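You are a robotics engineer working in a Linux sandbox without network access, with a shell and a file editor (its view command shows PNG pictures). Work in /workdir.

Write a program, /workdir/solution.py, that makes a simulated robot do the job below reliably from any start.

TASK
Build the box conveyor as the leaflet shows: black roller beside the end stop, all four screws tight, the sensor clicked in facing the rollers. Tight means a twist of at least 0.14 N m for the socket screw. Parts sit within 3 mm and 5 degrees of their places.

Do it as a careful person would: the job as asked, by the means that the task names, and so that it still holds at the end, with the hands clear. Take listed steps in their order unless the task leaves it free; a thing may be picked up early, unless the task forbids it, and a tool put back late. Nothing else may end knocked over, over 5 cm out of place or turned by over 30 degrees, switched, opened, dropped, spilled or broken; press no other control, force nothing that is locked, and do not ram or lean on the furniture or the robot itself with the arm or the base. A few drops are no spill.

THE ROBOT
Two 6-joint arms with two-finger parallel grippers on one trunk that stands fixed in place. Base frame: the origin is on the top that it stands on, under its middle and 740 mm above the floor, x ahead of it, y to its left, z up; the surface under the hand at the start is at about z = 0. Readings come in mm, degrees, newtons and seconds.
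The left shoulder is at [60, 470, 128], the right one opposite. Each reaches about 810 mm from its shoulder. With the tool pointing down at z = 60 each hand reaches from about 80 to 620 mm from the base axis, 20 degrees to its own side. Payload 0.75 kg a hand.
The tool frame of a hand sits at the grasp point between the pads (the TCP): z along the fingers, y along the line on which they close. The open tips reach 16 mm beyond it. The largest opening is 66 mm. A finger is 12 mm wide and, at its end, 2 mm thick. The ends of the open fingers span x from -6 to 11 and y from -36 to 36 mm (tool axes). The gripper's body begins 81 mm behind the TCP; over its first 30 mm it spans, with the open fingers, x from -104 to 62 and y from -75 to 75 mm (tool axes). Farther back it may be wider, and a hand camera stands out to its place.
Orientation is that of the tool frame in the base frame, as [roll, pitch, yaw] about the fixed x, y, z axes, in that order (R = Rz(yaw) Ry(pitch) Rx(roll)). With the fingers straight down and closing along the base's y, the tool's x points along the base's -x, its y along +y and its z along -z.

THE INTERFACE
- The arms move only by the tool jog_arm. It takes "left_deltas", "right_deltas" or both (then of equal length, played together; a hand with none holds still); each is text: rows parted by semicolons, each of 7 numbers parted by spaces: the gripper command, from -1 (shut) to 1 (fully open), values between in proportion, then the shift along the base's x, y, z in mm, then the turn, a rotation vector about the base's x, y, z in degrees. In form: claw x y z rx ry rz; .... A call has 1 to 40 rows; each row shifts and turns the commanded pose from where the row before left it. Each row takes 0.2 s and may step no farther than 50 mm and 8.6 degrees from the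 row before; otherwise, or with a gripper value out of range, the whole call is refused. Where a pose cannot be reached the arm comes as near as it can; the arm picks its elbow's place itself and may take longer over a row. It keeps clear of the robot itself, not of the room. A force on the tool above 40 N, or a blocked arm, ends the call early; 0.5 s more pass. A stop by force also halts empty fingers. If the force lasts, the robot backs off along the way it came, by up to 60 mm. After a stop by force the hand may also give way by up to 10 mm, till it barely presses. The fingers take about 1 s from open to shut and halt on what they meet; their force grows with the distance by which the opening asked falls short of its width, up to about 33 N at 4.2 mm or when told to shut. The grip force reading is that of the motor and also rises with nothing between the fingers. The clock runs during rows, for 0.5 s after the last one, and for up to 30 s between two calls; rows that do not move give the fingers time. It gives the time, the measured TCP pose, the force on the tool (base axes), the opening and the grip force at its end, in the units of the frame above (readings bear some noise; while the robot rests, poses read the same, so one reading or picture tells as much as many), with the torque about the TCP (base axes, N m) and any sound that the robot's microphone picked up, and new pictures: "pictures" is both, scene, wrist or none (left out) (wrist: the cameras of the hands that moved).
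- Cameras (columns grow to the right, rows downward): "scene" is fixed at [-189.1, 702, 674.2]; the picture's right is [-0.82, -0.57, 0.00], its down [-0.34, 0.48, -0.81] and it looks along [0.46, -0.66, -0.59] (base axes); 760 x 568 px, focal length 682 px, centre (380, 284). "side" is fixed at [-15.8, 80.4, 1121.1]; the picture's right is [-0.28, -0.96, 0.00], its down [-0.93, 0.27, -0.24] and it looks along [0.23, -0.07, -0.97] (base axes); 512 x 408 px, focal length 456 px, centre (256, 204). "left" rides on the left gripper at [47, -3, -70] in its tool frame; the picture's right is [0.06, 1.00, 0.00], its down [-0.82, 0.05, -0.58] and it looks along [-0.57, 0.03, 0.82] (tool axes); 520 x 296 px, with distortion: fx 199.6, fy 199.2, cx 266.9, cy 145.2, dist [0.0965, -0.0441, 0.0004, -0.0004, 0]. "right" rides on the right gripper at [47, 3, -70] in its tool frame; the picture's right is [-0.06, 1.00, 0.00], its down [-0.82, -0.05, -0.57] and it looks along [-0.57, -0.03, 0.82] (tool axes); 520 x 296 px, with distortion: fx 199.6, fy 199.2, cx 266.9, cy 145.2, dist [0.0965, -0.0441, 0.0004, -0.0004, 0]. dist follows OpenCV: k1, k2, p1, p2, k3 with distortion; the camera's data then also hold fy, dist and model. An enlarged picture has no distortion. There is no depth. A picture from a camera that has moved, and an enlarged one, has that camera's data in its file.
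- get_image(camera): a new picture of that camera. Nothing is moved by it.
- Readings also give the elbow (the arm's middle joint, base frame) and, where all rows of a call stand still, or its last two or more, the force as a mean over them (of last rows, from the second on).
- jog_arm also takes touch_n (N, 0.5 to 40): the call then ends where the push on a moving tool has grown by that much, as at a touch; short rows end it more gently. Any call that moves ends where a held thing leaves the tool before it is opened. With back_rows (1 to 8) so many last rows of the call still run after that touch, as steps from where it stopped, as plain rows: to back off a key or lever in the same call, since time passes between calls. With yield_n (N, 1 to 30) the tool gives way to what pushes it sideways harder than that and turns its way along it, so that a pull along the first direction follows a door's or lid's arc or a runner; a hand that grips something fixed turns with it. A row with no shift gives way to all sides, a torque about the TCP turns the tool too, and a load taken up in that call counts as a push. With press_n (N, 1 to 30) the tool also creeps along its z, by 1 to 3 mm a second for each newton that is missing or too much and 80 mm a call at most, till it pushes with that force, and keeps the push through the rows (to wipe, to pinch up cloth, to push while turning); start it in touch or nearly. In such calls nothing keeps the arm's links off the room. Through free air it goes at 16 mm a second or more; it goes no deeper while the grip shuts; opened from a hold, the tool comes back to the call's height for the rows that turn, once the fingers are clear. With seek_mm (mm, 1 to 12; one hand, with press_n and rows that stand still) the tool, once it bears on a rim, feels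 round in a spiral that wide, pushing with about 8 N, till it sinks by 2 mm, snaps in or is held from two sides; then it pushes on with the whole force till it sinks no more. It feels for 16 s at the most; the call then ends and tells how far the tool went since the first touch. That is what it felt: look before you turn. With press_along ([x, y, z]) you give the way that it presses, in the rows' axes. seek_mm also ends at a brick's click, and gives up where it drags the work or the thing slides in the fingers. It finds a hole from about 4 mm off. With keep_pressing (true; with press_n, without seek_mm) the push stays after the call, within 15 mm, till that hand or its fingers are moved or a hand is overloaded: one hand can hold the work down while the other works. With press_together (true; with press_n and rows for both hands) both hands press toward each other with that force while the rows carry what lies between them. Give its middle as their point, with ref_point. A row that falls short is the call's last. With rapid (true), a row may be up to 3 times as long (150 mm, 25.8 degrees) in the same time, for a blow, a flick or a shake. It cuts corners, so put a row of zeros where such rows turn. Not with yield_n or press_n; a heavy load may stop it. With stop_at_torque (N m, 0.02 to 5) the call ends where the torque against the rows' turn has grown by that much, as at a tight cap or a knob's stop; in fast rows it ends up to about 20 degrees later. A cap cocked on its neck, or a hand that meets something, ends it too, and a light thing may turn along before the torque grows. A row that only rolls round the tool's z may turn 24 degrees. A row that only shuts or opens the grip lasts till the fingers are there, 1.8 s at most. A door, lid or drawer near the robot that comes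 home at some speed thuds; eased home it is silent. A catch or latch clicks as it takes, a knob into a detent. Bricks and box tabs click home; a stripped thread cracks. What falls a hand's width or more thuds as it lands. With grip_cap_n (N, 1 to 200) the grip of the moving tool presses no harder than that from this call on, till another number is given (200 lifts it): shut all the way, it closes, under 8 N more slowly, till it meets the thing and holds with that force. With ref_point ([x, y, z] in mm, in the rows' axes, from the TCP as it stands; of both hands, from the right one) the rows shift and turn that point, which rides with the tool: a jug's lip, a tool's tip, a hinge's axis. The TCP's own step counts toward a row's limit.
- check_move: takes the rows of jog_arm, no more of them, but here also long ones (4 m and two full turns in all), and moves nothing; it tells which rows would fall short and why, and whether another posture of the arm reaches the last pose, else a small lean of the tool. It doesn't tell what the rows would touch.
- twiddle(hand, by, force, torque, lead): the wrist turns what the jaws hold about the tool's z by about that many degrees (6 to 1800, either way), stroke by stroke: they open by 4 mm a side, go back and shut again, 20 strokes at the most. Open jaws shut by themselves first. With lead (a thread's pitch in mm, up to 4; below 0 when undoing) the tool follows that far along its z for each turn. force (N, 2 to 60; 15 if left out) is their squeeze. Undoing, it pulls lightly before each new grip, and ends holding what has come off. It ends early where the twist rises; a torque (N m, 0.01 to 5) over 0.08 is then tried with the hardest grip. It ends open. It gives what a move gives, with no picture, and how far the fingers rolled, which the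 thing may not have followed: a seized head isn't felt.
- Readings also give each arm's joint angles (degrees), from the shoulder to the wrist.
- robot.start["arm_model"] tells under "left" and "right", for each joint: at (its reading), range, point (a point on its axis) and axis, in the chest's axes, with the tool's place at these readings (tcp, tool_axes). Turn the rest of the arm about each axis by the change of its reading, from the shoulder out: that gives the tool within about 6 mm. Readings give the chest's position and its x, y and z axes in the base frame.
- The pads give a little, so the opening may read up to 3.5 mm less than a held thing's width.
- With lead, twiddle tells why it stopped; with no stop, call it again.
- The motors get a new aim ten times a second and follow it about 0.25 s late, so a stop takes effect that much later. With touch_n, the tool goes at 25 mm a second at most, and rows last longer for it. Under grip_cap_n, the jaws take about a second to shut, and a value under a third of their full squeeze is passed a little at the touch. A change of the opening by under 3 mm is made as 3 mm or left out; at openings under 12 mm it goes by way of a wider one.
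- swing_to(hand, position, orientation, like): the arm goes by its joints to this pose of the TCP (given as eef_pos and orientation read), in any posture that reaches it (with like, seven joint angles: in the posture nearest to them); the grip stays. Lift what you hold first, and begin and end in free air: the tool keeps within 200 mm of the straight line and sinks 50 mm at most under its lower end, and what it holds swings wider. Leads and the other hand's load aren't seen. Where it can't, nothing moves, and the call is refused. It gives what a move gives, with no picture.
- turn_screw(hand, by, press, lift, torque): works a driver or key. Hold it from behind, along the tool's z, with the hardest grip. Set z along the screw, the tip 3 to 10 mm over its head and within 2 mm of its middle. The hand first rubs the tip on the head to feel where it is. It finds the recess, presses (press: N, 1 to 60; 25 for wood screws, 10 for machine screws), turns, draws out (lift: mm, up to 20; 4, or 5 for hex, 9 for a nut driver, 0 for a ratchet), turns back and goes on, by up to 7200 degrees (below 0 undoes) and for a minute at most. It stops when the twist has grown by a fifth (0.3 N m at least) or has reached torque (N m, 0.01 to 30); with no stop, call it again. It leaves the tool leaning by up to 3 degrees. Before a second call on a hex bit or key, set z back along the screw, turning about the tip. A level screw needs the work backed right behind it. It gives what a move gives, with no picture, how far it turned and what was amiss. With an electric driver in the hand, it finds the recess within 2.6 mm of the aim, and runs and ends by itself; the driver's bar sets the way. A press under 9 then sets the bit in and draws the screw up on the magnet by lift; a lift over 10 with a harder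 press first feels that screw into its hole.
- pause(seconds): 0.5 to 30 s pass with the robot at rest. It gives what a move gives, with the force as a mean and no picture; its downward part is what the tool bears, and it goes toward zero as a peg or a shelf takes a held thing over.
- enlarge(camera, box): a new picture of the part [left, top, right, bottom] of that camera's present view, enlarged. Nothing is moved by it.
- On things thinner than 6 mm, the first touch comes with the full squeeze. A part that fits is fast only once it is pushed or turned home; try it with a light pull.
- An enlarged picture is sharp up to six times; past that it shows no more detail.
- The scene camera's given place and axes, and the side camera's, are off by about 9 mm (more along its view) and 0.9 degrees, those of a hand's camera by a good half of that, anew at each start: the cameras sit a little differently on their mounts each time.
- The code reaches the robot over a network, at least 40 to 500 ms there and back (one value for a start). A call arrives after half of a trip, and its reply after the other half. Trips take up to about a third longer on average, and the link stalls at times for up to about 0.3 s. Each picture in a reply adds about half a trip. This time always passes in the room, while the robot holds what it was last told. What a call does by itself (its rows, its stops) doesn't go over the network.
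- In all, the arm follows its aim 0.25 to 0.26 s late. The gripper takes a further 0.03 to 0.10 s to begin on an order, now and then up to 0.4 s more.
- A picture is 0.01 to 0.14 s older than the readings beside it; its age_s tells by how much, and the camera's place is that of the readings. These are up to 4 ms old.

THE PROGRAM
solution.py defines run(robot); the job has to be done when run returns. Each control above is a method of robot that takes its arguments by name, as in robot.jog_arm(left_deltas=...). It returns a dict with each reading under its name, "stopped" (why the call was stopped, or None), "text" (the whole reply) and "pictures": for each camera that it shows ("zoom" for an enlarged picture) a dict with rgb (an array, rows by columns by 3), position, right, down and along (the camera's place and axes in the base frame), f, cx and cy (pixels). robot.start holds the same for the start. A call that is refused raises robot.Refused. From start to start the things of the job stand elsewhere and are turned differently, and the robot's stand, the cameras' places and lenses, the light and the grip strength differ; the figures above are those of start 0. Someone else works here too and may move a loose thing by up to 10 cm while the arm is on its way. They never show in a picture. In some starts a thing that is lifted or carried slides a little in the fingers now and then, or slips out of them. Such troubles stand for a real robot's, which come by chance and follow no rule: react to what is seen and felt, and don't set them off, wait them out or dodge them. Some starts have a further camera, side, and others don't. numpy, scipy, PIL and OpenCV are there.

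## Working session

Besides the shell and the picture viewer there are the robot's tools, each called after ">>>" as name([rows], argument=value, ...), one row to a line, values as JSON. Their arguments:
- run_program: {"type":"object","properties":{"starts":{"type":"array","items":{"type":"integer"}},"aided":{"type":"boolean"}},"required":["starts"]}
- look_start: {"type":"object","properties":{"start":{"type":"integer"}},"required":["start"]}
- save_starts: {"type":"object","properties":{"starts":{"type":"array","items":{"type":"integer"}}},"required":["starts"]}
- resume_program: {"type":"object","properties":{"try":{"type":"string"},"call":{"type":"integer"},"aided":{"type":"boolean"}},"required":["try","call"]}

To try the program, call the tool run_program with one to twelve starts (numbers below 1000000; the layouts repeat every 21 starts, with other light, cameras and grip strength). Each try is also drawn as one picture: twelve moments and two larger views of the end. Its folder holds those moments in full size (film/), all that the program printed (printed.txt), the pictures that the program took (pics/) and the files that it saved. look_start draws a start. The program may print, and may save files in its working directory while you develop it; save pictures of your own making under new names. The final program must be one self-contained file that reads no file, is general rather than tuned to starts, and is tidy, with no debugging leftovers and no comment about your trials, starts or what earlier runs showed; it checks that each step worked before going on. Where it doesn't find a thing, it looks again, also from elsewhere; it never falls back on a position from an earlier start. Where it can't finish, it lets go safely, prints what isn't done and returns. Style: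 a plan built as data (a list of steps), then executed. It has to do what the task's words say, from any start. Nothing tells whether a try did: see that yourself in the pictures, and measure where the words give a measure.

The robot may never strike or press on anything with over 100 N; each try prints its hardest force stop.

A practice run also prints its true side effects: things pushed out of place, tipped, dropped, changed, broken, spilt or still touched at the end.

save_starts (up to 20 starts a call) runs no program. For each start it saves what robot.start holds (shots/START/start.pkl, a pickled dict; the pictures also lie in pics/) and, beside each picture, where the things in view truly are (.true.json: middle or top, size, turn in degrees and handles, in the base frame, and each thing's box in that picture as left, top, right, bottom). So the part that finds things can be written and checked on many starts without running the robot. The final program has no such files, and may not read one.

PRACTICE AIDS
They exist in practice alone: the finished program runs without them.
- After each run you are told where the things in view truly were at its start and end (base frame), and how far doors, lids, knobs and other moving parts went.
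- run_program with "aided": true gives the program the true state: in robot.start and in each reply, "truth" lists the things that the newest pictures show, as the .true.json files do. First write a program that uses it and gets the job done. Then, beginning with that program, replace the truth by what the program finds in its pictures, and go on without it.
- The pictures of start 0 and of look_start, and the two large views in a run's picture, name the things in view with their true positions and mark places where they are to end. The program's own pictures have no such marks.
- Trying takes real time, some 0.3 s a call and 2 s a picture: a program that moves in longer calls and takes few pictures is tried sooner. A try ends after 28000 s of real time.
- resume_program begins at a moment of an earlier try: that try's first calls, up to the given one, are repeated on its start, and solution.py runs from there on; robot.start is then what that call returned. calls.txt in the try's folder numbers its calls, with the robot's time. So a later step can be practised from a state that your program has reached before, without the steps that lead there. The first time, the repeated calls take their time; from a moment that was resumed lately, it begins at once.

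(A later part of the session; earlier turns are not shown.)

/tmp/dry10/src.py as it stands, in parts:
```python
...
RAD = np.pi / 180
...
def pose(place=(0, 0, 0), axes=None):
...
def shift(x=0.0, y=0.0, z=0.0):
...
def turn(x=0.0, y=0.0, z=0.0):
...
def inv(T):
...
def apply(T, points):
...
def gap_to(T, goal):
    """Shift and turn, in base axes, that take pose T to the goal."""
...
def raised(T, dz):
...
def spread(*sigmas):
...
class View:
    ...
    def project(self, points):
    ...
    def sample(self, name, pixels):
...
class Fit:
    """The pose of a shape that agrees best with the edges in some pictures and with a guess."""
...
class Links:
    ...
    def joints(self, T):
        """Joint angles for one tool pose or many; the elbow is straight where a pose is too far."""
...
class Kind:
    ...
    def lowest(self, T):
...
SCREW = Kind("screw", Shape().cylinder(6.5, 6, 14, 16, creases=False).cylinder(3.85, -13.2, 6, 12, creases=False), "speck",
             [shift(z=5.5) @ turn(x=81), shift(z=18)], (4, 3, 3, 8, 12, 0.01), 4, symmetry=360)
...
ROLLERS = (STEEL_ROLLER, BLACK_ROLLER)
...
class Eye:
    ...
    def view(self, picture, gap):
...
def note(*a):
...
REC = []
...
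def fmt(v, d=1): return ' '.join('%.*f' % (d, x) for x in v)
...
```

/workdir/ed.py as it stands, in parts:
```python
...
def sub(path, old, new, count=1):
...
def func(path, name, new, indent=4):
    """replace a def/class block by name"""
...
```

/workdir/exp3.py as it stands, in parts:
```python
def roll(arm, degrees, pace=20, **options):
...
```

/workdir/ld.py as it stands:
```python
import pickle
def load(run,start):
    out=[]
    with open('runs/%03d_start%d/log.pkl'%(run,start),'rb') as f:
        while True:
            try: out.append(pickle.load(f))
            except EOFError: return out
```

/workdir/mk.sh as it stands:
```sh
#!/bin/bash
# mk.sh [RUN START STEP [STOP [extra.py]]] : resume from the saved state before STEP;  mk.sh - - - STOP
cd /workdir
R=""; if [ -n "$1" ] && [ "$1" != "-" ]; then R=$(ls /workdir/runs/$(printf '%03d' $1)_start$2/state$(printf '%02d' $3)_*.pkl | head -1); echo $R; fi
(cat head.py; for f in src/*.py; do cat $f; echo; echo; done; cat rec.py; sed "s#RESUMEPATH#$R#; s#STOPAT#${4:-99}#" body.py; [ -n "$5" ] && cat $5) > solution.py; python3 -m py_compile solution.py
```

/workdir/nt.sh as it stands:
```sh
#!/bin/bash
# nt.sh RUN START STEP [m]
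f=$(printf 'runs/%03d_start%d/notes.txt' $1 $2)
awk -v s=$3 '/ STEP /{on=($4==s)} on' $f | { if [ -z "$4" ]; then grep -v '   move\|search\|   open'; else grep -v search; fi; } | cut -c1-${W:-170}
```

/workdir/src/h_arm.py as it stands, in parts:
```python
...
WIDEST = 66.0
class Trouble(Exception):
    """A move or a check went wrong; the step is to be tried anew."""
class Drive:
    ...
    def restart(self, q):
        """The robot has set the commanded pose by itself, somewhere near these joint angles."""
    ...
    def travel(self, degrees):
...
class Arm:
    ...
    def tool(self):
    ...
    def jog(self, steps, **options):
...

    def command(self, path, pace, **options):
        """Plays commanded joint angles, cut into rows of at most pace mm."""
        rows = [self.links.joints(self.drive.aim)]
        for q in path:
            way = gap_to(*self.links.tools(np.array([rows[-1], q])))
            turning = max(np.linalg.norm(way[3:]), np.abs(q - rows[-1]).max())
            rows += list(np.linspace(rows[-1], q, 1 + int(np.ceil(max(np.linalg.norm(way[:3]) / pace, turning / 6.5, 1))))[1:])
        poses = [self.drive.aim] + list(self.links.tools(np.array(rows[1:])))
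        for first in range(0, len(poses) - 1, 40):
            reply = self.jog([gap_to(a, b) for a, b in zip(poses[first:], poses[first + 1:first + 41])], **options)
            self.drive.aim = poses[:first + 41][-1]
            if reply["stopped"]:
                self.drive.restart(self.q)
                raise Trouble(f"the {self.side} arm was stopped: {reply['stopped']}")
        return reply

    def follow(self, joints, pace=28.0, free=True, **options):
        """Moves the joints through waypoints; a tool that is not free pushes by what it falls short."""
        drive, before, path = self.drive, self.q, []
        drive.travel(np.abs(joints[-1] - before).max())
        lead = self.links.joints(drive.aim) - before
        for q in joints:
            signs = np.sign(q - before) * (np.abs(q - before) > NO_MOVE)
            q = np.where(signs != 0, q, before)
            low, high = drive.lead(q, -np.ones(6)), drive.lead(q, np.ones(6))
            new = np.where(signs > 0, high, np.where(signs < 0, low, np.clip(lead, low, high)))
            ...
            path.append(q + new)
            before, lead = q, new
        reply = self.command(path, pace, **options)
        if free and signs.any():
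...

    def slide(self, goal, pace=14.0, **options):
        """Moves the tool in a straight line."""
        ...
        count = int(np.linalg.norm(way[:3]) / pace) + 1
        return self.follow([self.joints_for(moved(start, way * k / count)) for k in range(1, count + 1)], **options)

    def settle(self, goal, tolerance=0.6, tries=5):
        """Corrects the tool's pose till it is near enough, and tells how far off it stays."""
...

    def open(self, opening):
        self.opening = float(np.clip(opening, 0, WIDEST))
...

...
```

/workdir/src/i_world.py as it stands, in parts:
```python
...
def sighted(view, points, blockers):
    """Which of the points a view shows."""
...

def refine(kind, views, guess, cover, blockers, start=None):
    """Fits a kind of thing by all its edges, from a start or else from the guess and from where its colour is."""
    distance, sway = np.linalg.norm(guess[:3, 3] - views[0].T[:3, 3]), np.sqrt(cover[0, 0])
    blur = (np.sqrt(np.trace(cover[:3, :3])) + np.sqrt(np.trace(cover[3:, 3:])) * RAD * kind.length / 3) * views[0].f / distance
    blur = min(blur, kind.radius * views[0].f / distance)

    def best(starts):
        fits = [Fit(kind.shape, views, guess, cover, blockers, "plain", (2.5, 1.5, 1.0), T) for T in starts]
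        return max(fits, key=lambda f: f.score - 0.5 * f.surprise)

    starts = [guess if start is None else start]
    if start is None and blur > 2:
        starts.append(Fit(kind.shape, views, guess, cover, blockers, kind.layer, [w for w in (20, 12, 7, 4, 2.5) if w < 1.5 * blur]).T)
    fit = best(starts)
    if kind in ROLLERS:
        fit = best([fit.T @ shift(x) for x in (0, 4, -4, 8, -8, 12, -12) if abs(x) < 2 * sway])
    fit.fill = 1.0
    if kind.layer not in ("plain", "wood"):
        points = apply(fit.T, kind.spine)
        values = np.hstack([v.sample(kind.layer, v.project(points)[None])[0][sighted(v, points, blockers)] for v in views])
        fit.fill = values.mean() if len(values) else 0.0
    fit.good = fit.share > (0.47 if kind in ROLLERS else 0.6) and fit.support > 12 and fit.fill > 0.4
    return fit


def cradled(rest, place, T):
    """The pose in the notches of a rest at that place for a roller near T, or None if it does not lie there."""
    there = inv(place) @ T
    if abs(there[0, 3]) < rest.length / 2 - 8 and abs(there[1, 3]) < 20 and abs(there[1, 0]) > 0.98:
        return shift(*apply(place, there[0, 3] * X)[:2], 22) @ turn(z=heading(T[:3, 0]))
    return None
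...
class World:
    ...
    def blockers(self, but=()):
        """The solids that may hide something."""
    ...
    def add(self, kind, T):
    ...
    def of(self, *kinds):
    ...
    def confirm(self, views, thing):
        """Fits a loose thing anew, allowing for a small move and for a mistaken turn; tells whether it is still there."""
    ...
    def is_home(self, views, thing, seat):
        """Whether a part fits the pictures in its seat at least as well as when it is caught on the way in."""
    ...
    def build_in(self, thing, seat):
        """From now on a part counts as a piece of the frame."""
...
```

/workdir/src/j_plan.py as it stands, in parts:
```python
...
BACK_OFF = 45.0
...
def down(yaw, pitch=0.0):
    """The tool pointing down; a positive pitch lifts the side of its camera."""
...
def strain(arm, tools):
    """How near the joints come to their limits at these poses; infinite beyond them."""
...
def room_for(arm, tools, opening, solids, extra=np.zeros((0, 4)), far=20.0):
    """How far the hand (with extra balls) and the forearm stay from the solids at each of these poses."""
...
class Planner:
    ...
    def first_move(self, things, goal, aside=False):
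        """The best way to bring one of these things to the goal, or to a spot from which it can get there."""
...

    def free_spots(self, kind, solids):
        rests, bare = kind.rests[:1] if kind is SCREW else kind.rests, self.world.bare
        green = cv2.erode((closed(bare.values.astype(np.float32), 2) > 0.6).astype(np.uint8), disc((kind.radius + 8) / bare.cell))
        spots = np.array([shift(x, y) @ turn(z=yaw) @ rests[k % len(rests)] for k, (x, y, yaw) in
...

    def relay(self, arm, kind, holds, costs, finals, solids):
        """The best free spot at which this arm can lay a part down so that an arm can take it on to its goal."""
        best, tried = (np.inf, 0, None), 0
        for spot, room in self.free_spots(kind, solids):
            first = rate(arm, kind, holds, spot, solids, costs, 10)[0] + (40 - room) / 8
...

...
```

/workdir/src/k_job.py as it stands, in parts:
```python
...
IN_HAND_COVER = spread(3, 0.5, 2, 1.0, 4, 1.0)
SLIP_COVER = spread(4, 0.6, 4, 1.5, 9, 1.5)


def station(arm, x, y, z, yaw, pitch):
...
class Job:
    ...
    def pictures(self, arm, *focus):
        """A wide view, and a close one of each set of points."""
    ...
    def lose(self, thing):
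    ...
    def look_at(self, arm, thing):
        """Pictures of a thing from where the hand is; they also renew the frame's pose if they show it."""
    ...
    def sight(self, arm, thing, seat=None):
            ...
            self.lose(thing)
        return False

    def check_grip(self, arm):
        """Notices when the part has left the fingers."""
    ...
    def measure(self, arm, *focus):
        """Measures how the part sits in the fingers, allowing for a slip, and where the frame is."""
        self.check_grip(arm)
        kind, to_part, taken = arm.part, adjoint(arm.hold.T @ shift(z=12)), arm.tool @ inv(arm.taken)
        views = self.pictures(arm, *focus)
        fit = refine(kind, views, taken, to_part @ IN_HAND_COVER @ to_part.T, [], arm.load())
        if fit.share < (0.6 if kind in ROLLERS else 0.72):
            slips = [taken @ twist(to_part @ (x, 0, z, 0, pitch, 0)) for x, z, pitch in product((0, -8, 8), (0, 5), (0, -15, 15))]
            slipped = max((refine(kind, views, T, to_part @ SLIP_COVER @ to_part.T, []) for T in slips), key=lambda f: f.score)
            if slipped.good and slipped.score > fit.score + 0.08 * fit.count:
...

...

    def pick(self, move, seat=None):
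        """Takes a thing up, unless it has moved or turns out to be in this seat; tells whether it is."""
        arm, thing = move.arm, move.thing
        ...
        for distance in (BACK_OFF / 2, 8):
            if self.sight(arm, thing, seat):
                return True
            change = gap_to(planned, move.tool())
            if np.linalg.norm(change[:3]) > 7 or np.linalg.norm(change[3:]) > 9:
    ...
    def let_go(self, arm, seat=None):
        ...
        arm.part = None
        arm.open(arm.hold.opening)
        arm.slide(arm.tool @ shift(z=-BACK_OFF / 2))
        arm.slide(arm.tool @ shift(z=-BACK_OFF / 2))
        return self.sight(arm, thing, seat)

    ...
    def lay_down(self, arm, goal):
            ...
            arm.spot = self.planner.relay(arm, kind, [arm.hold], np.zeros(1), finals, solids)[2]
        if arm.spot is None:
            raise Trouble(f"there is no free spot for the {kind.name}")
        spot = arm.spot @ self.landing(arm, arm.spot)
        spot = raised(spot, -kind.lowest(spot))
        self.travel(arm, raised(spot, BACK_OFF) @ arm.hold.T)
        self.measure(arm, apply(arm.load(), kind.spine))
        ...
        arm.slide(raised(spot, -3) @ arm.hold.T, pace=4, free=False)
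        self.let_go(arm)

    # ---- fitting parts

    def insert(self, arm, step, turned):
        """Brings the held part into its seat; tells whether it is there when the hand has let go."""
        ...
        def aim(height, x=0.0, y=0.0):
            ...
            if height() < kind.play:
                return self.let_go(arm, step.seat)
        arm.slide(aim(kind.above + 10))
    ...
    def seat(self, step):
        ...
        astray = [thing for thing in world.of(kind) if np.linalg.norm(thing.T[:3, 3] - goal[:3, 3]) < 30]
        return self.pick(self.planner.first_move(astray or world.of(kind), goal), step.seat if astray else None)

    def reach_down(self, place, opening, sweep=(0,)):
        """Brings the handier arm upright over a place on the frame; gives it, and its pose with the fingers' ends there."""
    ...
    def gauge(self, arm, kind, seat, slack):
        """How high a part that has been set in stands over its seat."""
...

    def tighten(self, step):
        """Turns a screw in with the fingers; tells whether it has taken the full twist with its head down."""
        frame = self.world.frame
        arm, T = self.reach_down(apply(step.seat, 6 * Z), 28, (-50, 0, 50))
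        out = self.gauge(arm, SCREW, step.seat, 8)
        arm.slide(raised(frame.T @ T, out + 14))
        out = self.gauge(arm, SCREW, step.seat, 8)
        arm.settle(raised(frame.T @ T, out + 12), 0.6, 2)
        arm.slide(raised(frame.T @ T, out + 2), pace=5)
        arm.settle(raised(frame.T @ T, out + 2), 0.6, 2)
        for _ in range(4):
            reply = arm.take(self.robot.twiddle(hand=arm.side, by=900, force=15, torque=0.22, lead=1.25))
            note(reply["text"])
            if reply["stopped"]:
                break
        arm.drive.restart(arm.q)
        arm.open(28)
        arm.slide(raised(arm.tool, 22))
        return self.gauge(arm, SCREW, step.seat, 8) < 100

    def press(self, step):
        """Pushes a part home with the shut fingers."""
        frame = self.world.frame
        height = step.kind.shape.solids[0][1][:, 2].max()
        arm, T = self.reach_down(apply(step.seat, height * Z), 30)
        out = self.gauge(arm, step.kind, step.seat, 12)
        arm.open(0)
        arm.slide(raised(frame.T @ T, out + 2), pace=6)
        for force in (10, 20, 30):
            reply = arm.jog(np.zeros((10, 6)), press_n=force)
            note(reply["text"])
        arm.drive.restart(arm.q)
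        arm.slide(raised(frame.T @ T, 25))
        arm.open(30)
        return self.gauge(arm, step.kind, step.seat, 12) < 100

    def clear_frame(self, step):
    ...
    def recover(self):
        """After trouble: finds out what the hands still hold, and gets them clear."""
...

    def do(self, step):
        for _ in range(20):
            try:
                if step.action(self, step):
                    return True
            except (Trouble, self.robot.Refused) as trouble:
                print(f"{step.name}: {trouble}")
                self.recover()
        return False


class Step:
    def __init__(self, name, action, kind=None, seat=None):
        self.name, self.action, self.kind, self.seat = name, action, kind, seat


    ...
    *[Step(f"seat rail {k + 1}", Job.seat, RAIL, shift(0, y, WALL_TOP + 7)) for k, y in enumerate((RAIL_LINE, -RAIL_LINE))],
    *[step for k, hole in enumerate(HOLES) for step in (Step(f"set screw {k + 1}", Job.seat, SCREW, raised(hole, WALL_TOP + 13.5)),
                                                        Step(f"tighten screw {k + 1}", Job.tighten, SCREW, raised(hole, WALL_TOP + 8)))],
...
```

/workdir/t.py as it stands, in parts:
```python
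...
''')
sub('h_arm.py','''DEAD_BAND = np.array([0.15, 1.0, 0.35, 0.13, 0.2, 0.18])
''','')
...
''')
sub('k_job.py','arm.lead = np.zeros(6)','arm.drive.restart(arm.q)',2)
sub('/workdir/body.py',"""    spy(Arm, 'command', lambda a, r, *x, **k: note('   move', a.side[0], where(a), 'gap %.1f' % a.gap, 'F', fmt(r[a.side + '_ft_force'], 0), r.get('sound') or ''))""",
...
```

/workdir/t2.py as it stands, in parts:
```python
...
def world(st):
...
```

>>> resume_program(try="017_start10", call=378, aided=true)

```text
start 10: the program ran to its end; ended at 1561 s after 560 calls; force stops 0; side effects: none; picture: runs/020_start10/film.png
truly, at the start (base frame, mm): steel roller middle [351.0, 502.0, 14.0], turned 119.0 degrees; steel roller middle [280.0, 384.0, 22.0], turned -90.0 degrees; steel roller middle [280.0, 336.0, 22.0], turned -90.0 degrees; steel roller middle [210.0, 237.0, 14.0], turned 108.0 degrees; steel roller middle [486.0, 415.0, 22.0], turned -83.0 degrees; steel roller middle [492.0, 368.0, 22.0], turned -83.0 degrees; brake roller middle [462.0, 240.0, 14.0], turned 77.0 degrees; guide rail middle [455.0, 22.0, 19.0], turned -87.0 degrees; guide rail middle [515.0, 25.0, 19.0], turned -87.0 degrees; end stop middle [455.0, -240.0, 16.0], turned 12.0 degrees; socket screw middle [136.0, -238.0, 18.0], turned -64.0 degrees; socket screw middle [284.0, -177.0, 5.0], turned -141.0 degrees; socket screw middle [169.0, -306.0, 18.0], turned -64.0 degrees; socket screw middle [186.0, -340.0, 18.0], turned -64.0 degrees; box sensor middle [355.0, -444.0, 11.0], turned -95.0 degrees; roller rest middle [492.0, 368.0, 14.0], turned -83.0 degrees
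truly, at the end (base frame, mm): steel roller middle [302.0, 185.0, 40.0], turned -90.0 degrees; steel roller middle [303.0, 135.0, 40.0], turned -90.0 degrees; steel roller middle [303.0, 85.0, 40.0], turned 90.0 degrees; steel roller middle [303.0, -65.0, 40.0], turned 90.0 degrees; steel roller middle [304.0, 35.0, 40.0], turned 90.0 degrees; steel roller middle [304.0, -15.0, 40.0], turned -90.0 degrees; brake roller middle [303.0, -115.0, 40.0], turned 90.0 degrees; guide rail middle [234.0, 35.0, 57.0], turned -90.0 degrees; guide rail middle [372.0, 35.0, 57.0], turned -90.0 degrees; end stop middle [455.0, -240.0, 16.0], turned 12.0 degrees; socket screw middle [372.0, -90.0, 58.0], turned -138.0 degrees; socket screw middle [284.0, -177.0, 5.0], turned -141.0 degrees; socket screw middle [169.0, -307.0, 18.0], turned -64.0 degrees; socket screw middle [186.0, -341.0, 18.0], turned -64.0 degrees; box sensor middle [355.0, -444.0, 11.0], turned -95.0 degrees; rail rest middle [485.0, 23.0, 6.0], turned -87.0 degrees
1560
```

```bash
cd /workdir && grep -v "   move\|   open" runs/020_start10/notes.txt | cut -c1-170 | head -60
```

```text
0 0s STEP 12 tighten screw 1
50 695s dx 0 dz -3 ph 0 | 0.3 0.9 0.6 gap 11.80 | -145.00 -0.09 -156.00 -0.20 -167.00 0.07 | -3.0 0.7 0.5 | undone -163.00
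72 733s dx 0 dz -3 ph 20 | 0.8 0.8 0.3 gap 12.20 | -164.00 -0.13 -167.00 -0.22 -168.00 -0.15 | -1.0 0.7 0.2 | undone -153.00
93 770s dx 0 dz -3 ph 40 | -0.2 0.7 0.1 gap 11.50 | -163.00 -0.24 -168.00 -0.10 -169.00 -0.13 | -3.2 0.2 0.2 | undone -168.00
115 806s dx 0 dz -1 ph 0 | -0.1 0.9 0.3 gap 11.50 | -169.00 -0.28 -169.00 -0.22 -170.00 -0.28 | -2.4 1.0 0.2 | undone -169.00
135 842s dx 0 dz -1 ph 20 | 0.4 1.0 0.3 gap 11.80 | -169.00 -0.12 -170.00 -0.23 -170.00 -0.07 | -5.7 0.5 0.3 | undone -160.00
155 879s dx 0 dz -1 ph 40 | 0.8 0.8 -0.0 gap 11.80 | -163.00 -0.22 -166.00 -0.10 -167.00 -0.13 | 0.3 0.4 0.2 | undone -167.00
175 912s dx 0 dz 0.60 ph 0 | -0.1 1.1 0.3 gap 11.50 | -168.00 -0.13 -169.00 -0.21 -170.00 -0.19 | -3.0 0.8 0.3 | undone -169.00
188 934s stopped in row 10 (right hand): the held thing left the tool
199 952s dx 0 dz 0.60 ph 20 | -0.3 0.8 2.1 gap 11.80 | -169.00 0.04 -169.00 -0.24 -169.00 0.03 | -9.8 -1.0 4.1 | undone -169.00
212 975s stopped in row 10 (right hand): the held thing left the tool
221 991s dx 0 dz 0.60 ph 40 | -0.2 0.8 0.4 gap 11.80 | -169.00 -0.11 -169.00 -0.15 -169.00 0.03 | -10.4 1.5 1.4 | undone -161.00
245 1029s dx 0 dz 2 ph 0 | -0.6 0.8 1.5 gap 11.50 | -162.00 -0.04 -162.00 -0.18 -162.00 -0.24 | -3.2 0.7 0.9 | undone -161.00
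269 1068s dx 0 dz 2 ph 20 | -0.8 1.0 0.2 gap 12.20 | -162.00 -0.16 -168.00 -0.22 -169.00 0.04 | -5.2 0.2 0.1 | undone -166.00
282 1090s stopped in row 6 (right hand): the held thing left the tool;
293 1108s dx 0 dz 2 ph 40 | -1.5 0.5 0.2 gap 11.80 | -167.00 -0.15 -169.00 -0.01 -169.00 0.02 | -10.8 0.2 0.0 | undone -161.00
315 1144s dx 2.50 dz -3 ph 0 | 2.5 1.3 0.1 gap 11.50 | -165.00 -0.17 -166.00 -0.21 -169.00 -0.15 | 0.0 0.6 0.1 | undone -161.00
335 1179s dx 2.50 dz -3 ph 20 | 3.4 1.1 0.2 gap 12.20 | -162.00 -0.13 -167.00 -0.19 -168.00 -0.09 | 3.2 0.7 0.2 | undone -161.00
356 1219s stopped in row 11 (right hand): the held thing left the tool
356 1219s dx 2.50 dz -3 ph 40 | 2.6 0.7 0.0 gap 11.80 | -163.00 -0.20 -168.00 -0.04 -169.00 -0.17 | 1.7 0.4 -0.0 | undone -168.00
377 1254s dx 2.50 dz -1 ph 0 | 3.0 1.0 0.1 gap 11.50 | -169.00 -0.19 -169.00 -0.12 -170.00 -0.15 | 1.2 0.5 0.3 | undone -169.00
399 1292s dx 2.50 dz -1 ph 20 | 3.1 0.8 0.0 gap 11.80 | -169.00 -0.09 -170.00 -0.20 -170.00 -0.11 | 1.5 0.3 0.3 | undone -169.00
418 1326s dx 2.50 dz -1 ph 40 | 2.6 0.9 -0.1 gap 11.80 | -169.00 -0.16 -170.00 -0.14 -170.00 -0.22 | 1.4 0.2 0.3 | undone -163.00
440 1363s dx 2.50 dz 0.60 ph 0 | 2.5 1.0 0.6 gap 11.50 | -163.00 -0.07 -163.00 -0.11 -163.00 -0.13 | 0.2 0.6 1.7 | undone -161.00
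464 1402s dx 2.50 dz 0.60 ph 20 | 2.2 1.0 0.3 gap 12.20 | -161.00 -0.20 -161.00 -0.13 -161.00 -0.18 | 4.2 0.3 0.4 | undone -160.00
487 1442s dx 2.50 dz 0.60 ph 40 | 2.4 0.8 0.2 gap 11.80 | -160.00 -0.28 -161.00 -0.09 -161.00 -0.17 | 2.2 0.4 1.5 | undone -160.00
511 1480s dx 2.50 dz 2 ph 0 | 3.3 1.2 4.8 gap 10.70 | -161.00 -0.10 -161.00 -0.26 -161.00 -0.12 | 3.4 0.7 6.1 | undone -161.00
534 1518s dx 2.50 dz 2 ph 20 | 1.8 1.1 1.8 gap 12.20 | -161.00 -0.15 -161.00 -0.17 -161.00 -0.23 | 2.2 0.4 0.3 | undone -151.00
558 1558s dx 2.50 dz 2 ph 40 | 3.1 0.9 4.4 gap 10.40 | -158.00 -0.27 -158.00 0.09 -159.00 -0.27 | 3.4 0.6 5.9 | undone -138.00
```

```bash
cd /workdir && grep -h " home " runs/017_start*/notes.txt | cut -c1-110; grep -h "!!" runs/017_start5/notes.txt runs/017_start12/notes.txt | cut -c1-150; W=150 ./nt.sh 17 12 8 | head -30
```

```text
82 186s    home 0.75 214 -0.2 -0.5 -0.4 -0.0 -0.0 0.2 score 43 -25 -5 -2
114 227s    home 0.80 290 1.1 -0.3 0.0 0.1 0.1 0.1 score 72 15 22 30
161 286s    home 0.86 220 0.5 -0.4 -0.1 0.1 -0.4 -0.2 score 68 11 34 66
193 332s    home 0.79 245 0.1 0.2 -0.2 -0.1 0.4 -0.3 score 59 4 -4 21
225 372s    home 0.82 257 0.3 -0.2 -0.3 0.0 0.4 0.2 score 70 13 8 34
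257 418s    home 0.82 289 -0.4 -0.3 -1.0 0.0 0.6 0.2 score 78 29 31 34
289 460s    home 0.80 226 0.5 -0.2 -0.2 -0.0 -0.1 0.0 score 57 -49 -13 12
318 502s    home 0.88 149 0.0 -0.5 0.1 0.0 -0.2 -0.1 score 50 49 50 50
344 541s    home 0.88 86 -0.0 -0.0 0.0 0.0 -0.0 -0.0 score 28 16 26 27
378 593s    home 0.80 88 0.1 0.2 -0.2 0.0 0.1 0.1 score 22 -17
88 187s    home 0.80 277 0.6 -0.8 -1.2 -0.0 -0.1 0.1 score 70 -60 -3 0
119 241s    home 0.72 201 -0.4 0.1 -0.1 0.0 0.3 -0.4 score 34 -38 -34 -6
151 293s    home 0.75 251 0.2 -0.1 -0.0 -0.0 0.0 0.2 score 50 -6 -1 14
199 369s    home 0.75 287 -0.4 0.2 1.1 -0.2 -0.8 0.3 score 57 9 8 8
231 407s    home 0.78 304 0.3 -0.2 1.3 0.1 -0.7 0.2 score 71 16 8 24
262 447s    home 0.81 304 0.4 0.5 0.9 -0.1 -0.2 0.0 score 79 23 23 35
336 554s    home 0.77 275 0.2 0.1 -0.1 -0.0 0.5 0.2 score 61 56 21 43
377 618s    home 0.87 99 -0.1 -0.1 0.3 0.0 0.2 -0.1 score 31 25 31 32
407 658s    home 0.87 155 0.1 0.4 0.2 -0.0 -0.5 0.0 score 50 34 50 50
437 699s    home 0.87 94 0.0 0.3 -0.3 -0.1 -0.0 -0.0 score 30 -15
80 164s    home 0.80 274 0.5 -1.1 -1.2 -0.0 -0.0 0.1 score 68 -74 10 -32
112 217s    home 0.70 217 0.1 -0.4 0.3 -0.0 0.0 0.1 score 33 -32 -41 -27
150 272s    home 0.72 302 -0.2 -0.0 1.0 -0.1 -0.5 -0.3 score 51 2 -2 -1
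182 310s    home 0.80 283 -1.1 -0.1 -0.2 0.1 -0.6 -0.1 score 71 -11 48 61
214 348s    home 0.79 262 0.2 -0.4 -0.4 0.1 -0.5 0.0 score 63 2 35 61
244 396s    home 0.81 260 0.2 -0.2 -0.2 -0.1 -0.7 -0.1 score 67 22 31 66
304 490s    home 0.76 272 0.4 -0.3 -0.2 0.0 -0.2 0.0 score 57 34 27 43
335 530s    home 0.87 160 -0.0 0.4 0.3 -0.0 0.0 0.1 score 52 52 52 52
362 564s    home 0.88 237 -0.0 0.3 -0.0 -0.0 -0.3 0.1 score 78 73 77 76
391 600s    home 0.84 96 -0.1 0.2 -0.1 0.0 -0.0 0.0 score 28 -28
391 600s !! set screw 1: the screw is not where it was
437 692s !! set screw 1: there is no free spot for the screw
51 133s !! seat steel roller 1: the steel roller is not where it was
274 467s !! seat the black roller: the left arm was stopped: stopped in row 6 (left hand): the held thing left the tool; the commanded pose is now the
458 921s !! set screw 2: the right arm was stopped: stopped in row 3 (right hand): the force on the tool passed its limit at 46 N (the readings are fr
262 447s STEP 8 seat the black roller
262 447s  plan left black roller 465.8 284.8 22.0 cost 5 tilt 12 hold -23 0 14 -0 -168 -0 open 42.92 spot 107 -128 19
266 456s   confirm True black roller 465.6 283.5 21.8 err -1.4 0.5 -0.2 fits bla:0.84/213/1.0
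269 459s   confirm True black roller 466.8 283.6 21.6 err -0.2 0.6 -0.4 fits bla:0.85/230/1.0
274 467s !! seat the black roller: the left arm was stopped: stopped in row 6 (left hand): the held thing left the tool; the commanded pose is now the
282 480s  plan left black roller 466.2 284.4 22.0 cost 5 tilt 0 hold -24 0 9 -0 -180 -0 open 42.92 spot 109 -86 19
286 490s   confirm True black roller 466.1 284.4 21.6 err 0.1 0.4 -0.4 fits bla:0.85/244/0.9
289 493s   confirm True black roller 466.4 284.3 21.4 err 0.4 0.3 -0.6 fits bla:0.85/256/0.9
295 500s   measure False tool 441.9 280.4 73.2 hold -25.1 -0.2 8.2 0.2 179.7 -0.1 err -0.4 -0.1 -1.4 0.84/282 fra:0.00/0/1.0
298 506s   measure True tool 107.4 -61.2 64.9 hold -24.8 -0.3 8.5 0.1 179.8 -0.6 err -0.0 -1.9 0.1 0.86/280 fra:0.72/34/1.0
305 514s   confirm True black roller 109.4 -86.1 13.9 err -0.6 -2.1 -0.1 fits bla:0.83/299/0.9
305 514s  plan right black roller 109.4 -86.1 13.9 cost 3 tilt 0 hold -24 0 9 -0 -180 -0 open 42.92 spot False
310 527s   confirm True black roller 109.9 -87.5 13.6 err -0.1 -3.5 -0.4 fits bla:0.84/313/1.0
313 530s   confirm True black roller 109.8 -87.6 13.6 err -0.2 -3.6 -0.4 fits bla:0.82/338/0.9
321 541s   measure True seat -1.1 -0.2 44.6 ends 0.5 -0.0 -0.3 hold -25.2 0.1 9.3 -0.1 179.7 -2.0 err 0.9 -1.0 0.7 0.79/516 fra:0.79/628/1.0
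325 544s   measure True seat 0.4 0.6 27.1 ends 0.1 -0.0 0.1 hold -24.9 0.3 9.0 -0.1 179.9 -0.9 err 0.6 -1.5 0.1 0.73/506 fra:0.77/660/1.0
331 549s   measure True seat -0.0 -0.0 2.3 ends -0.1 -0.1 2.9 hold -24.6 0.6 5.9 1.1 -177.1 1.1 err 1.0 -1.1 2.4 0.61/416 fra:0.79/725/1.0
336 554s    home 0.77 275 0.2 0.1 -0.1 -0.0 0.5 0.2 score 61 56 21 43
```

```bash
cd /workdir && W=170 ./nt.sh 17 12 9 m | tail -22; python3 - <<'E'
from ld import load
log=load(17,12); last=None
for c,(n,k,r) in enumerate(log):
    t=[(t['centre'],t['tilt'],t['foot_top_z']) for t in r.get('truth',[]) if t['name']=='guide rail' and abs(t['centre'][0]-371)<8]
    if t and t!=last: print(c,t); last=t
E
```

```text
353 585s    move l seat -1.3 -0.1 9.3 ends -0.0 -0.2 -1.6 miss -0.1 1.1 -2.1 F 13 -15 -6 
354 586s    move l seat -1.1 -0.2 9.6 ends -0.0 -0.2 -1.4 miss -0.2 1.0 -1.8 F 14 -18 -6 
355 587s    move l seat -1.1 -0.1 9.7 ends -0.0 -0.2 -1.4 miss -0.1 1.0 -0.5 F 8 -10 -6 
356 588s    move l seat 0.5 0.7 5.2 ends -0.0 -0.6 0.9 miss 0.7 -0.4 3.9 F 2 -2 10 
357 593s    move l seat 0.3 1.0 4.9 ends -0.0 0.1 -0.2 miss 0.9 -0.3 3.7 F 15 -21 -2 
358 597s    move l seat 0.4 0.8 4.9 ends -0.0 -0.2 0.7 miss 0.8 -0.4 3.6 F 16 -19 -1 
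359 598s    move l seat 0.6 1.5 16.5 ends -0.0 -0.2 -0.7 miss 1.5 -0.6 -2.0 F 1 1 -12 
360 600s    move l seat 0.4 0.4 33.0 ends -0.0 0.0 0.1 miss 0.3 -0.4 2.5 F 10 -14 -6 
362 600s   measure True seat -3.5 0.2 33.2 ends -0.1 1.2 4.8 hold -1.6 -0.3 17.7 -0.1 -157.5 -0.0 err 0.1 4.0 -0.7 0.82/199 fra:0.81/168/1.0
363 602s    move l seat -0.1 1.1 12.2 ends -0.0 0.9 0.7 miss 1.1 0.1 -0.3 F -11 16 -3 
365 602s   measure True seat 2.7 0.9 11.8 ends -0.0 0.7 0.6 hold -4.0 -0.6 19.2 -0.1 -157.5 -0.1 err -0.1 0.9 -0.2 0.85/251 fra:0.77/131/1.0
366 604s    move l seat 0.4 0.2 9.3 ends -0.0 0.2 -0.8 miss 0.1 -0.5 -2.1 F 18 -22 -5 
367 605s    move l seat -0.3 -0.0 9.5 ends -0.0 0.2 -0.8 miss -0.1 0.2 -1.9 F 17 -23 -4 
368 606s    move l seat -0.4 -0.5 9.5 ends -0.0 -0.0 -0.5 miss -0.5 0.3 -0.7 F 18 -23 -4 
369 608s    move l seat -0.6 0.1 5.9 ends -0.0 -0.2 0.3 miss 0.1 0.6 4.6 F 6 -6 15 
370 612s    move l seat -0.9 -0.3 0.7 ends -0.0 -0.8 -0.8 miss -0.4 0.8 -0.5 F 17 -24 -4 
371 613s    move l seat -0.3 -0.2 -0.8 ends -0.0 0.0 0.4 miss -0.3 0.4 3.2 F 1 -1 10 
373 613s   measure True seat -0.6 -0.1 -0.2 ends -0.0 0.1 0.4 hold -4.0 -0.3 18.5 -0.1 -157.5 -0.3 err -0.1 0.2 -0.1 0.85/264 fra:0.72/104/1.0
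374 615s    open l 41 gap 40.6
375 617s    move l tool 372.9 4.4 96.1 miss 1.0 -0.6 5.0 F 14 -19 -2 
376 618s    move l tool 371.7 13.6 118.7 miss -0.8 0.3 1.9 F 9 -13 -3 
377 618s    home 0.87 99 -0.1 -0.1 0.3 0.0 0.2 -0.1 score 31 25 31 32
347 [([372.0, -13.0, 84.0], 0, [76.0, 92.0])]
348 [([372.0, -13.0, 84.0], 0, [76.0, 91.0])]
349 [([372.0, -13.0, 83.0], 0, [76.0, 91.0])]
350 [([372.0, -14.0, 68.0], 0, [60.0, 76.0])]
351 [([372.0, -14.0, 67.0], 0, [59.0, 75.0])]
353 [([372.0, -14.0, 67.0], 0, [58.0, 75.0])]
354 [([371.0, -14.0, 67.0], 0, [59.0, 75.0])]
355 [([371.0, -14.0, 67.0], 0, [59.0, 76.0])]
356 [([372.0, -15.0, 63.0], 1, [53.0, 73.0])]
357 [([373.0, -15.0, 63.0], 2, [51.0, 74.0])]
358 [([372.0, -15.0, 63.0], 2, [51.0, 75.0])]
359 [([373.0, -15.0, 74.0], 1, [63.0, 85.0])]
360 [([372.0, -15.0, 91.0], 1, [79.0, 102.0])]
361 [([372.0, -16.0, 91.0], 2, [80.0, 103.0])]
363 [([373.0, -19.0, 70.0], 0, [63.0, 77.0])]
364 [([373.0, -19.0, 69.0], 0, [62.0, 76.0])]
366 [([372.0, -16.0, 67.0], 0, [59.0, 75.0])]
367 [([372.0, -16.0, 67.0], 0, [59.0, 76.0])]
368 [([372.0, -16.0, 67.0], 0, [59.0, 75.0])]
369 [([372.0, -15.0, 64.0], 0, [57.0, 71.0])]
370 [([372.0, -15.0, 58.0], 1, [50.0, 67.0])]
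371 [([372.0, -15.0, 57.0], 0, [50.0, 64.0])]
452 [([372.0, -15.0, 57.0], 1, [50.0, 64.0])]
453 [([372.0, -15.0, 57.0], 1, [50.0, 65.0])]
454 [([372.0, -15.0, 60.0], 1, [50.0, 69.0])]
458 [([372.0, -15.0, 57.0], 0, [50.0, 64.0])]
459 [([371.0, -15.0, 60.0], 6, [50.0, 69.0])]
```

```bash
cd /workdir && python3 - <<'E'
from ed import *
func('i_world.py','refine','''
def refine(kind, views, guess, cover, blockers, start=None):
    """Fits a kind of thing by all its edges, from a start or else from the guess and from where its colour is."""
    distance, sway = np.linalg.norm(guess[:3, 3] - views[0].T[:3, 3]), np.sqrt(cover[0, 0])
    blur = min(np.sqrt(np.trace(cover[:3, :3])) + np.sqrt(np.trace(cover[3:, 3:])) * RAD * kind.length / 3, kind.radius) / distance

    def rough(layer, f):
        return Fit(kind.shape, views, guess, cover, blockers, layer, [w for w in (20, 12, 7, 4, 2.5) if w < 1.5 * blur * f]).T

    def best(starts):
        fits = [Fit(kind.shape, views, guess, cover, blockers, "plain", (2.5, 1.5, 1.0), T) for T in starts]
        return max(fits, key=lambda f: f.score - 0.5 * f.surprise)

    starts, sharpest = [guess if start is None else start], max(view.f for view in views)
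    if start is None and blur * views[0].f > 2:
        starts.append(rough(kind.layer, views[0].f))
    if start is None and sharpest > 300 and kind.length < 60:
        starts += [rough("plain", sharpest), rough("dark" if kind is SCREW else kind.layer, sharpest)]
    fit = best(starts)
    if kind in ROLLERS:
        fit = best([fit.T @ shift(x) for x in (0, 4, -4, 8, -8, 12, -12) if abs(x) < 2 * sway])
    fit.fill = 1.0
    if kind.layer not in ("plain", "wood"):
        points = apply(fit.T, kind.spine)
        values = np.hstack([v.sample(kind.layer, v.project(points)[None])[0][sighted(v, points, blockers)] for v in views])
        fit.fill = values.mean() if len(values) else 0.0
    coloured = fit.fill > 0.4 or (kind is SCREW and fit.share > 0.76 and fit.count > 50)
    fit.good = fit.share > (0.47 if kind in ROLLERS else 0.6) and fit.support > 12 and coloured
    return fit
''',0)
sub('h_arm.py','''    def open(self, opening):''','''    def roll(self, degrees, pace=20.0):
        """Turns the tool about its own axis, and tells the twist that it then exerts."""
        count = int(np.ceil(abs(degrees) / pace))
        reply = self.play([np.r_[0, 0, 0, self.drive.aim[:3, 2] * degrees / count]] * count, self.drive.aim @ turn(z=degrees))
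        return -self.reading[:3, 2] @ reply[self.side + "_wrist_torque"]

    def open(self, opening):''')
sub('h_arm.py','''            reply = self.jog([gap_to(a, b) for a, b in zip(poses[first:], poses[first + 1:first + 41])], **options)
            self.drive.aim = poses[:first + 41][-1]
            if reply["stopped"]:
                self.drive.restart(self.q)
                raise Trouble(f"the {self.side} arm was stopped: {reply['stopped']}")
        return reply
''','''            reply = self.play([gap_to(a, b) for a, b in zip(poses[first:], poses[first + 1:first + 41])], poses[:first + 41][-1])
        return reply
''')
sub('h_arm.py','''    def command(self, path, pace, **options):''','''    def play(self, steps, aim):
        reply, self.drive.aim = self.jog(steps), aim
        if reply["stopped"]:
            self.drive.restart(self.q)
            raise Trouble(f"the {self.side} arm was stopped: {reply['stopped']}")
        return reply

    def command(self, path, pace):''')
sub('h_arm.py',"def follow(self, joints, pace=28.0, free=True, **options):","def follow(self, joints, pace=28.0, free=True):")
sub('h_arm.py',"self.command(path, pace, **options)","self.command(path, pace)")
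sub('h_arm.py',"def slide(self, goal, pace=14.0, **options):","def slide(self, goal, pace=14.0, free=True):")
sub('h_arm.py',"for k in range(1, count + 1)], **options)","for k in range(1, count + 1)], free=free)")

func('k_job.py','sight','''
    def sight(self, arm, thing):
        """Measures a loose thing from close by."""
        if not self.world.confirm(self.look_at(arm, thing), thing):
            self.lose(thing)
''')
sub('k_job.py',"fit = refine(kind, views, taken, to_part @ IN_HAND_COVER @ to_part.T, [], arm.load())","fit = refine(kind, views, taken, to_part @ IN_HAND_COVER @ to_part.T, blockers, arm.load())")
sub('k_job.py',"to_part @ SLIP_COVER @ to_part.T, [])","to_part @ SLIP_COVER @ to_part.T, blockers)")
sub('k_job.py',"        views = self.pictures(arm, *focus)\n        fit = refine","        views, blockers = self.pictures(arm, *focus), self.world.blockers()\n        fit = refine")
sub('k_job.py','''    def pick(self, move, seat=None):
        """Takes a thing up, unless it has moved or turns out to be in this seat; tells whether it is."""''','''    def pick(self, move):
        """Takes a thing up, unless it turns out to lie elsewhere than was planned for."""''')
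sub('k_job.py','''            if self.sight(arm, thing, seat):
                return True
''','''            self.sight(arm, thing)
''')
sub('k_job.py','''> 9:
                return False''','''> 9:
                return''')
sub('k_job.py','''        self.check_grip(arm)
        return False
''','''        self.check_grip(arm)
''')
func('k_job.py','let_go','''
    def let_go(self, arm):
        """Opens the fingers and backs off; gives the thing that was held."""
        thing = self.world.add(arm.part, arm.load())
        arm.part = None
        arm.open(arm.hold.opening)
        arm.slide(arm.tool @ shift(z=-BACK_OFF / 2))
        arm.slide(arm.tool @ shift(z=-BACK_OFF / 2))
        return thing
''')
sub('k_job.py','''        self.let_go(arm)

''','''        self.sight(arm, self.let_go(arm))

''')
sub('k_job.py',"return self.let_go(arm, step.seat)","return self.accept(arm, self.let_go(arm), step.seat)")
sub('k_job.py','''    def insert(self, arm, step, turned):''','''    def accept(self, arm, thing, seat):
        """Looks whether a thing is home in its seat, and if so counts it to the frame."""
        home = self.world.is_home(self.look_at(arm, thing), thing, seat)
        if home:
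            self.world.build_in(thing, seat)
        return home

    def insert(self, arm, step, turned):''')
sub('k_job.py','''        return self.pick(self.planner.first_move(astray or world.of(kind), goal), step.seat if astray else None)
''','''        for thing in astray[:1]:
            for _ in range(2):
                arm = self.reach_down(apply(step.seat, (kind.radius + 15) * Z), WIDEST, 8)[0]
                if self.accept(arm, thing, step.seat):
                    return True
            self.sight(arm, thing)
        return self.pick(self.planner.first_move(astray or world.of(kind), goal))
''')
func('k_job.py','reach_down','''
    def reach_down(self, place, opening, whim=0.0, roll=None):
        """Brings the handier arm upright over a place on the frame; gives it, and its pose with the fingers' ends there."""
        options = []
        for arm, yaw in product(self.arms, range(-180, 180, 10)):
            T = shift(*place) @ down(yaw) @ shift(z=-16)
            tools = np.array([self.world.frame.T @ raised(T, dz) for dz in (0, 30)])
            cost = strain(arm, tools).mean() + 30 / max(room_for(arm, tools, opening, self.world.room).min(), 0.1)
            cost += self.planner.chance.uniform(0, whim) if roll is None else abs(arm.links.joints(tools[0])[5] - roll) / 10
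            options.append((cost, arm, T))
        _, arm, T = min(options, key=lambda option: option[0])
        arm.open(opening)
        self.travel(arm, raised(self.world.frame.T @ T, 30))
        return arm, T
''')
func('k_job.py','tighten','''
    def tighten(self, step):
        """Turns a screw in with the fingers; tells whether its head is down and has taken well over the twist asked."""
        frame = self.world.frame
        arm, T = self.reach_down(apply(step.seat, 6 * Z), 26, roll=-145)

        def stroke(out, turns, pace):
            goal = frame.T @ T @ shift(-1.0 if out > 0 else -2.5)
            arm.settle(raised(goal, out + 6), 0.7, 3)
            arm.slide(raised(goal, out + 0.5 if out > 0 else -2.5), pace=4, free=False)
            arm.open(0)
            if abs(arm.gap - 11.7) > 2:
                raise Trouble("the fingers missed the screw's head")
            twists = []
            while len(twists) < len(turns) and (out <= 0 or max(twists, default=0) < TIGHT):
                twists.append(arm.roll(turns[len(twists)], pace))
            arm.open(26)
            arm.slide(raised(arm.tool, 14))
            arm.roll(-sum(turns[:len(twists)]))
            note('  stroke', fmt(twists, 2), 'truth', [(t['centre'][2], t['yaw']) for t in REC[0].truth if t['name'] == 'socket screw' and np.linalg.norm(t['centre'] - goal[:3, 3]) < 30])
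            return np.sort(twists)[-3:].mean()

        proofs, down_yet = 0, False
        for _ in range(14):
            out = self.gauge(arm, SCREW, step.seat, 8)
            if out > 1.0:
                stroke(out, [145] * 2, 20)
            elif down_yet:
                twist_taken = stroke(0, [8] * 9, 3)
                proofs, down_yet = proofs + (twist_taken > TIGHT + 0.04), twist_taken > 0.1
            else:
                down_yet = stroke(0.01, [24] * 12, 12) > 0.1
            if proofs == 2:
                return self.gauge(arm, SCREW, step.seat, 8) < 1.0
        return False
''')
sub('k_job.py','SLIP_COVER = spread(4, 0.6, 4, 1.5, 9, 1.5)\n','SLIP_COVER = spread(4, 0.6, 4, 1.5, 9, 1.5)\nTIGHT = 0.14\n')
sub('k_job.py','WALL_TOP + 13.5','WALL_TOP + 13')
func('k_job.py','do','''
    def do(self, step):
        """Works at a step till it is done, or till it has been tried too often."""
        troubled = False
        for _ in range(20):
            try:
                if troubled:
                    troubled = self.recover()
                if step.action(self, step):
                    return True
            except (Trouble, self.robot.Refused) as trouble:
                print(f"{step.name}: {trouble}")
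                troubled = True
        return False
''')
sub('k_job.py','''                    arm.open(arm.hold.opening)
            if arm.tool[2, 3] < 110:''','''                    arm.open(arm.hold.opening)
            elif arm.opening == 0:
                arm.open(26)
            if arm.tool[2, 3] < 110:''')
# lay-down fallback
sub('j_plan.py','''    def free_spots(self, kind, solids):
        rests, bare = kind.rests[:1] if kind is SCREW else kind.rests, self.world.bare
''','''    def free_spots(self, kind, rests, solids):
        bare = self.world.bare
''')
sub('j_plan.py','''    def relay(self, arm, kind, holds, costs, finals, solids):''','''    def relay(self, arm, kind, holds, costs, finals, solids, rests=None):''')
sub('j_plan.py',"self.free_spots(kind, solids):","self.free_spots(kind, rests or kind.rests[:1 if kind is SCREW else 2], solids):")
sub('k_job.py','''        if arm.spot is None:
            raise Trouble(f"there is no free''','''        if arm.spot is None:
            hanging = pose(axes=(down(0) @ inv(arm.hold.T))[:3, :3])
            arm.spot = self.planner.relay(arm, kind, [arm.hold], np.zeros(1), finals, solids, [raised(hanging, -kind.lowest(hanging))])[2]
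        if arm.spot is None:
            raise Trouble(f"there is no free''')
E
./mk.sh 17 10 12
```

```text
/workdir/runs/017_start10/state12_378.pkl
```

>>> resume_program(try="017_start10", call=378, aided=true)

```text
start 10: the program ran to its end; ended at 1318 s after 478 calls; force stops 0; side effects: none; picture: runs/021_start10/film.png
truly, at the start (base frame, mm): steel roller middle [351.0, 502.0, 14.0], turned 119.0 degrees; steel roller middle [280.0, 384.0, 22.0], turned -90.0 degrees; steel roller middle [280.0, 336.0, 22.0], turned -90.0 degrees; steel roller middle [210.0, 237.0, 14.0], turned 108.0 degrees; steel roller middle [486.0, 415.0, 22.0], turned -83.0 degrees; steel roller middle [492.0, 368.0, 22.0], turned -83.0 degrees; brake roller middle [462.0, 240.0, 14.0], turned 77.0 degrees; guide rail middle [455.0, 22.0, 19.0], turned -87.0 degrees; guide rail middle [515.0, 25.0, 19.0], turned -87.0 degrees; end stop middle [455.0, -240.0, 16.0], turned 12.0 degrees; socket screw middle [136.0, -238.0, 18.0], turned -64.0 degrees; socket screw middle [284.0, -177.0, 5.0], turned -141.0 degrees; socket screw middle [169.0, -306.0, 18.0], turned -64.0 degrees; socket screw middle [186.0, -340.0, 18.0], turned -64.0 degrees; box sensor middle [355.0, -444.0, 11.0], turned -95.0 degrees; roller rest middle [492.0, 368.0, 14.0], turned -83.0 degrees
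truly, at the end (base frame, mm): steel roller middle [302.0, 185.0, 40.0], turned -90.0 degrees; steel roller middle [303.0, 135.0, 40.0], turned -90.0 degrees; steel roller middle [303.0, 85.0, 40.0], turned 90.0 degrees; steel roller middle [303.0, -65.0, 40.0], turned 90.0 degrees; steel roller middle [304.0, 35.0, 40.0], turned 90.0 degrees; steel roller middle [304.0, -15.0, 40.0], turned -90.0 degrees; brake roller middle [303.0, -115.0, 40.0], turned 90.0 degrees; guide rail middle [234.0, 35.0, 57.0], turned -90.0 degrees; guide rail middle [372.0, 35.0, 57.0], turned -90.0 degrees; end stop middle [455.0, -240.0, 16.0], turned 12.0 degrees; socket screw middle [372.0, -90.0, 58.0], turned -169.0 degrees; socket screw middle [284.0, -177.0, 5.0], turned -141.0 degrees; socket screw middle [234.0, -90.0, 58.0], turned -54.0 degrees; box sensor middle [355.0, -444.0, 11.0], turned -95.0 degrees; roller rest middle [280.0, 360.0, 14.0], turned -90.0 degrees; screw holder middle [170.0, -310.0, 21.0], turned -64.0 degrees
761 170 182 43 156 3FAIL
```

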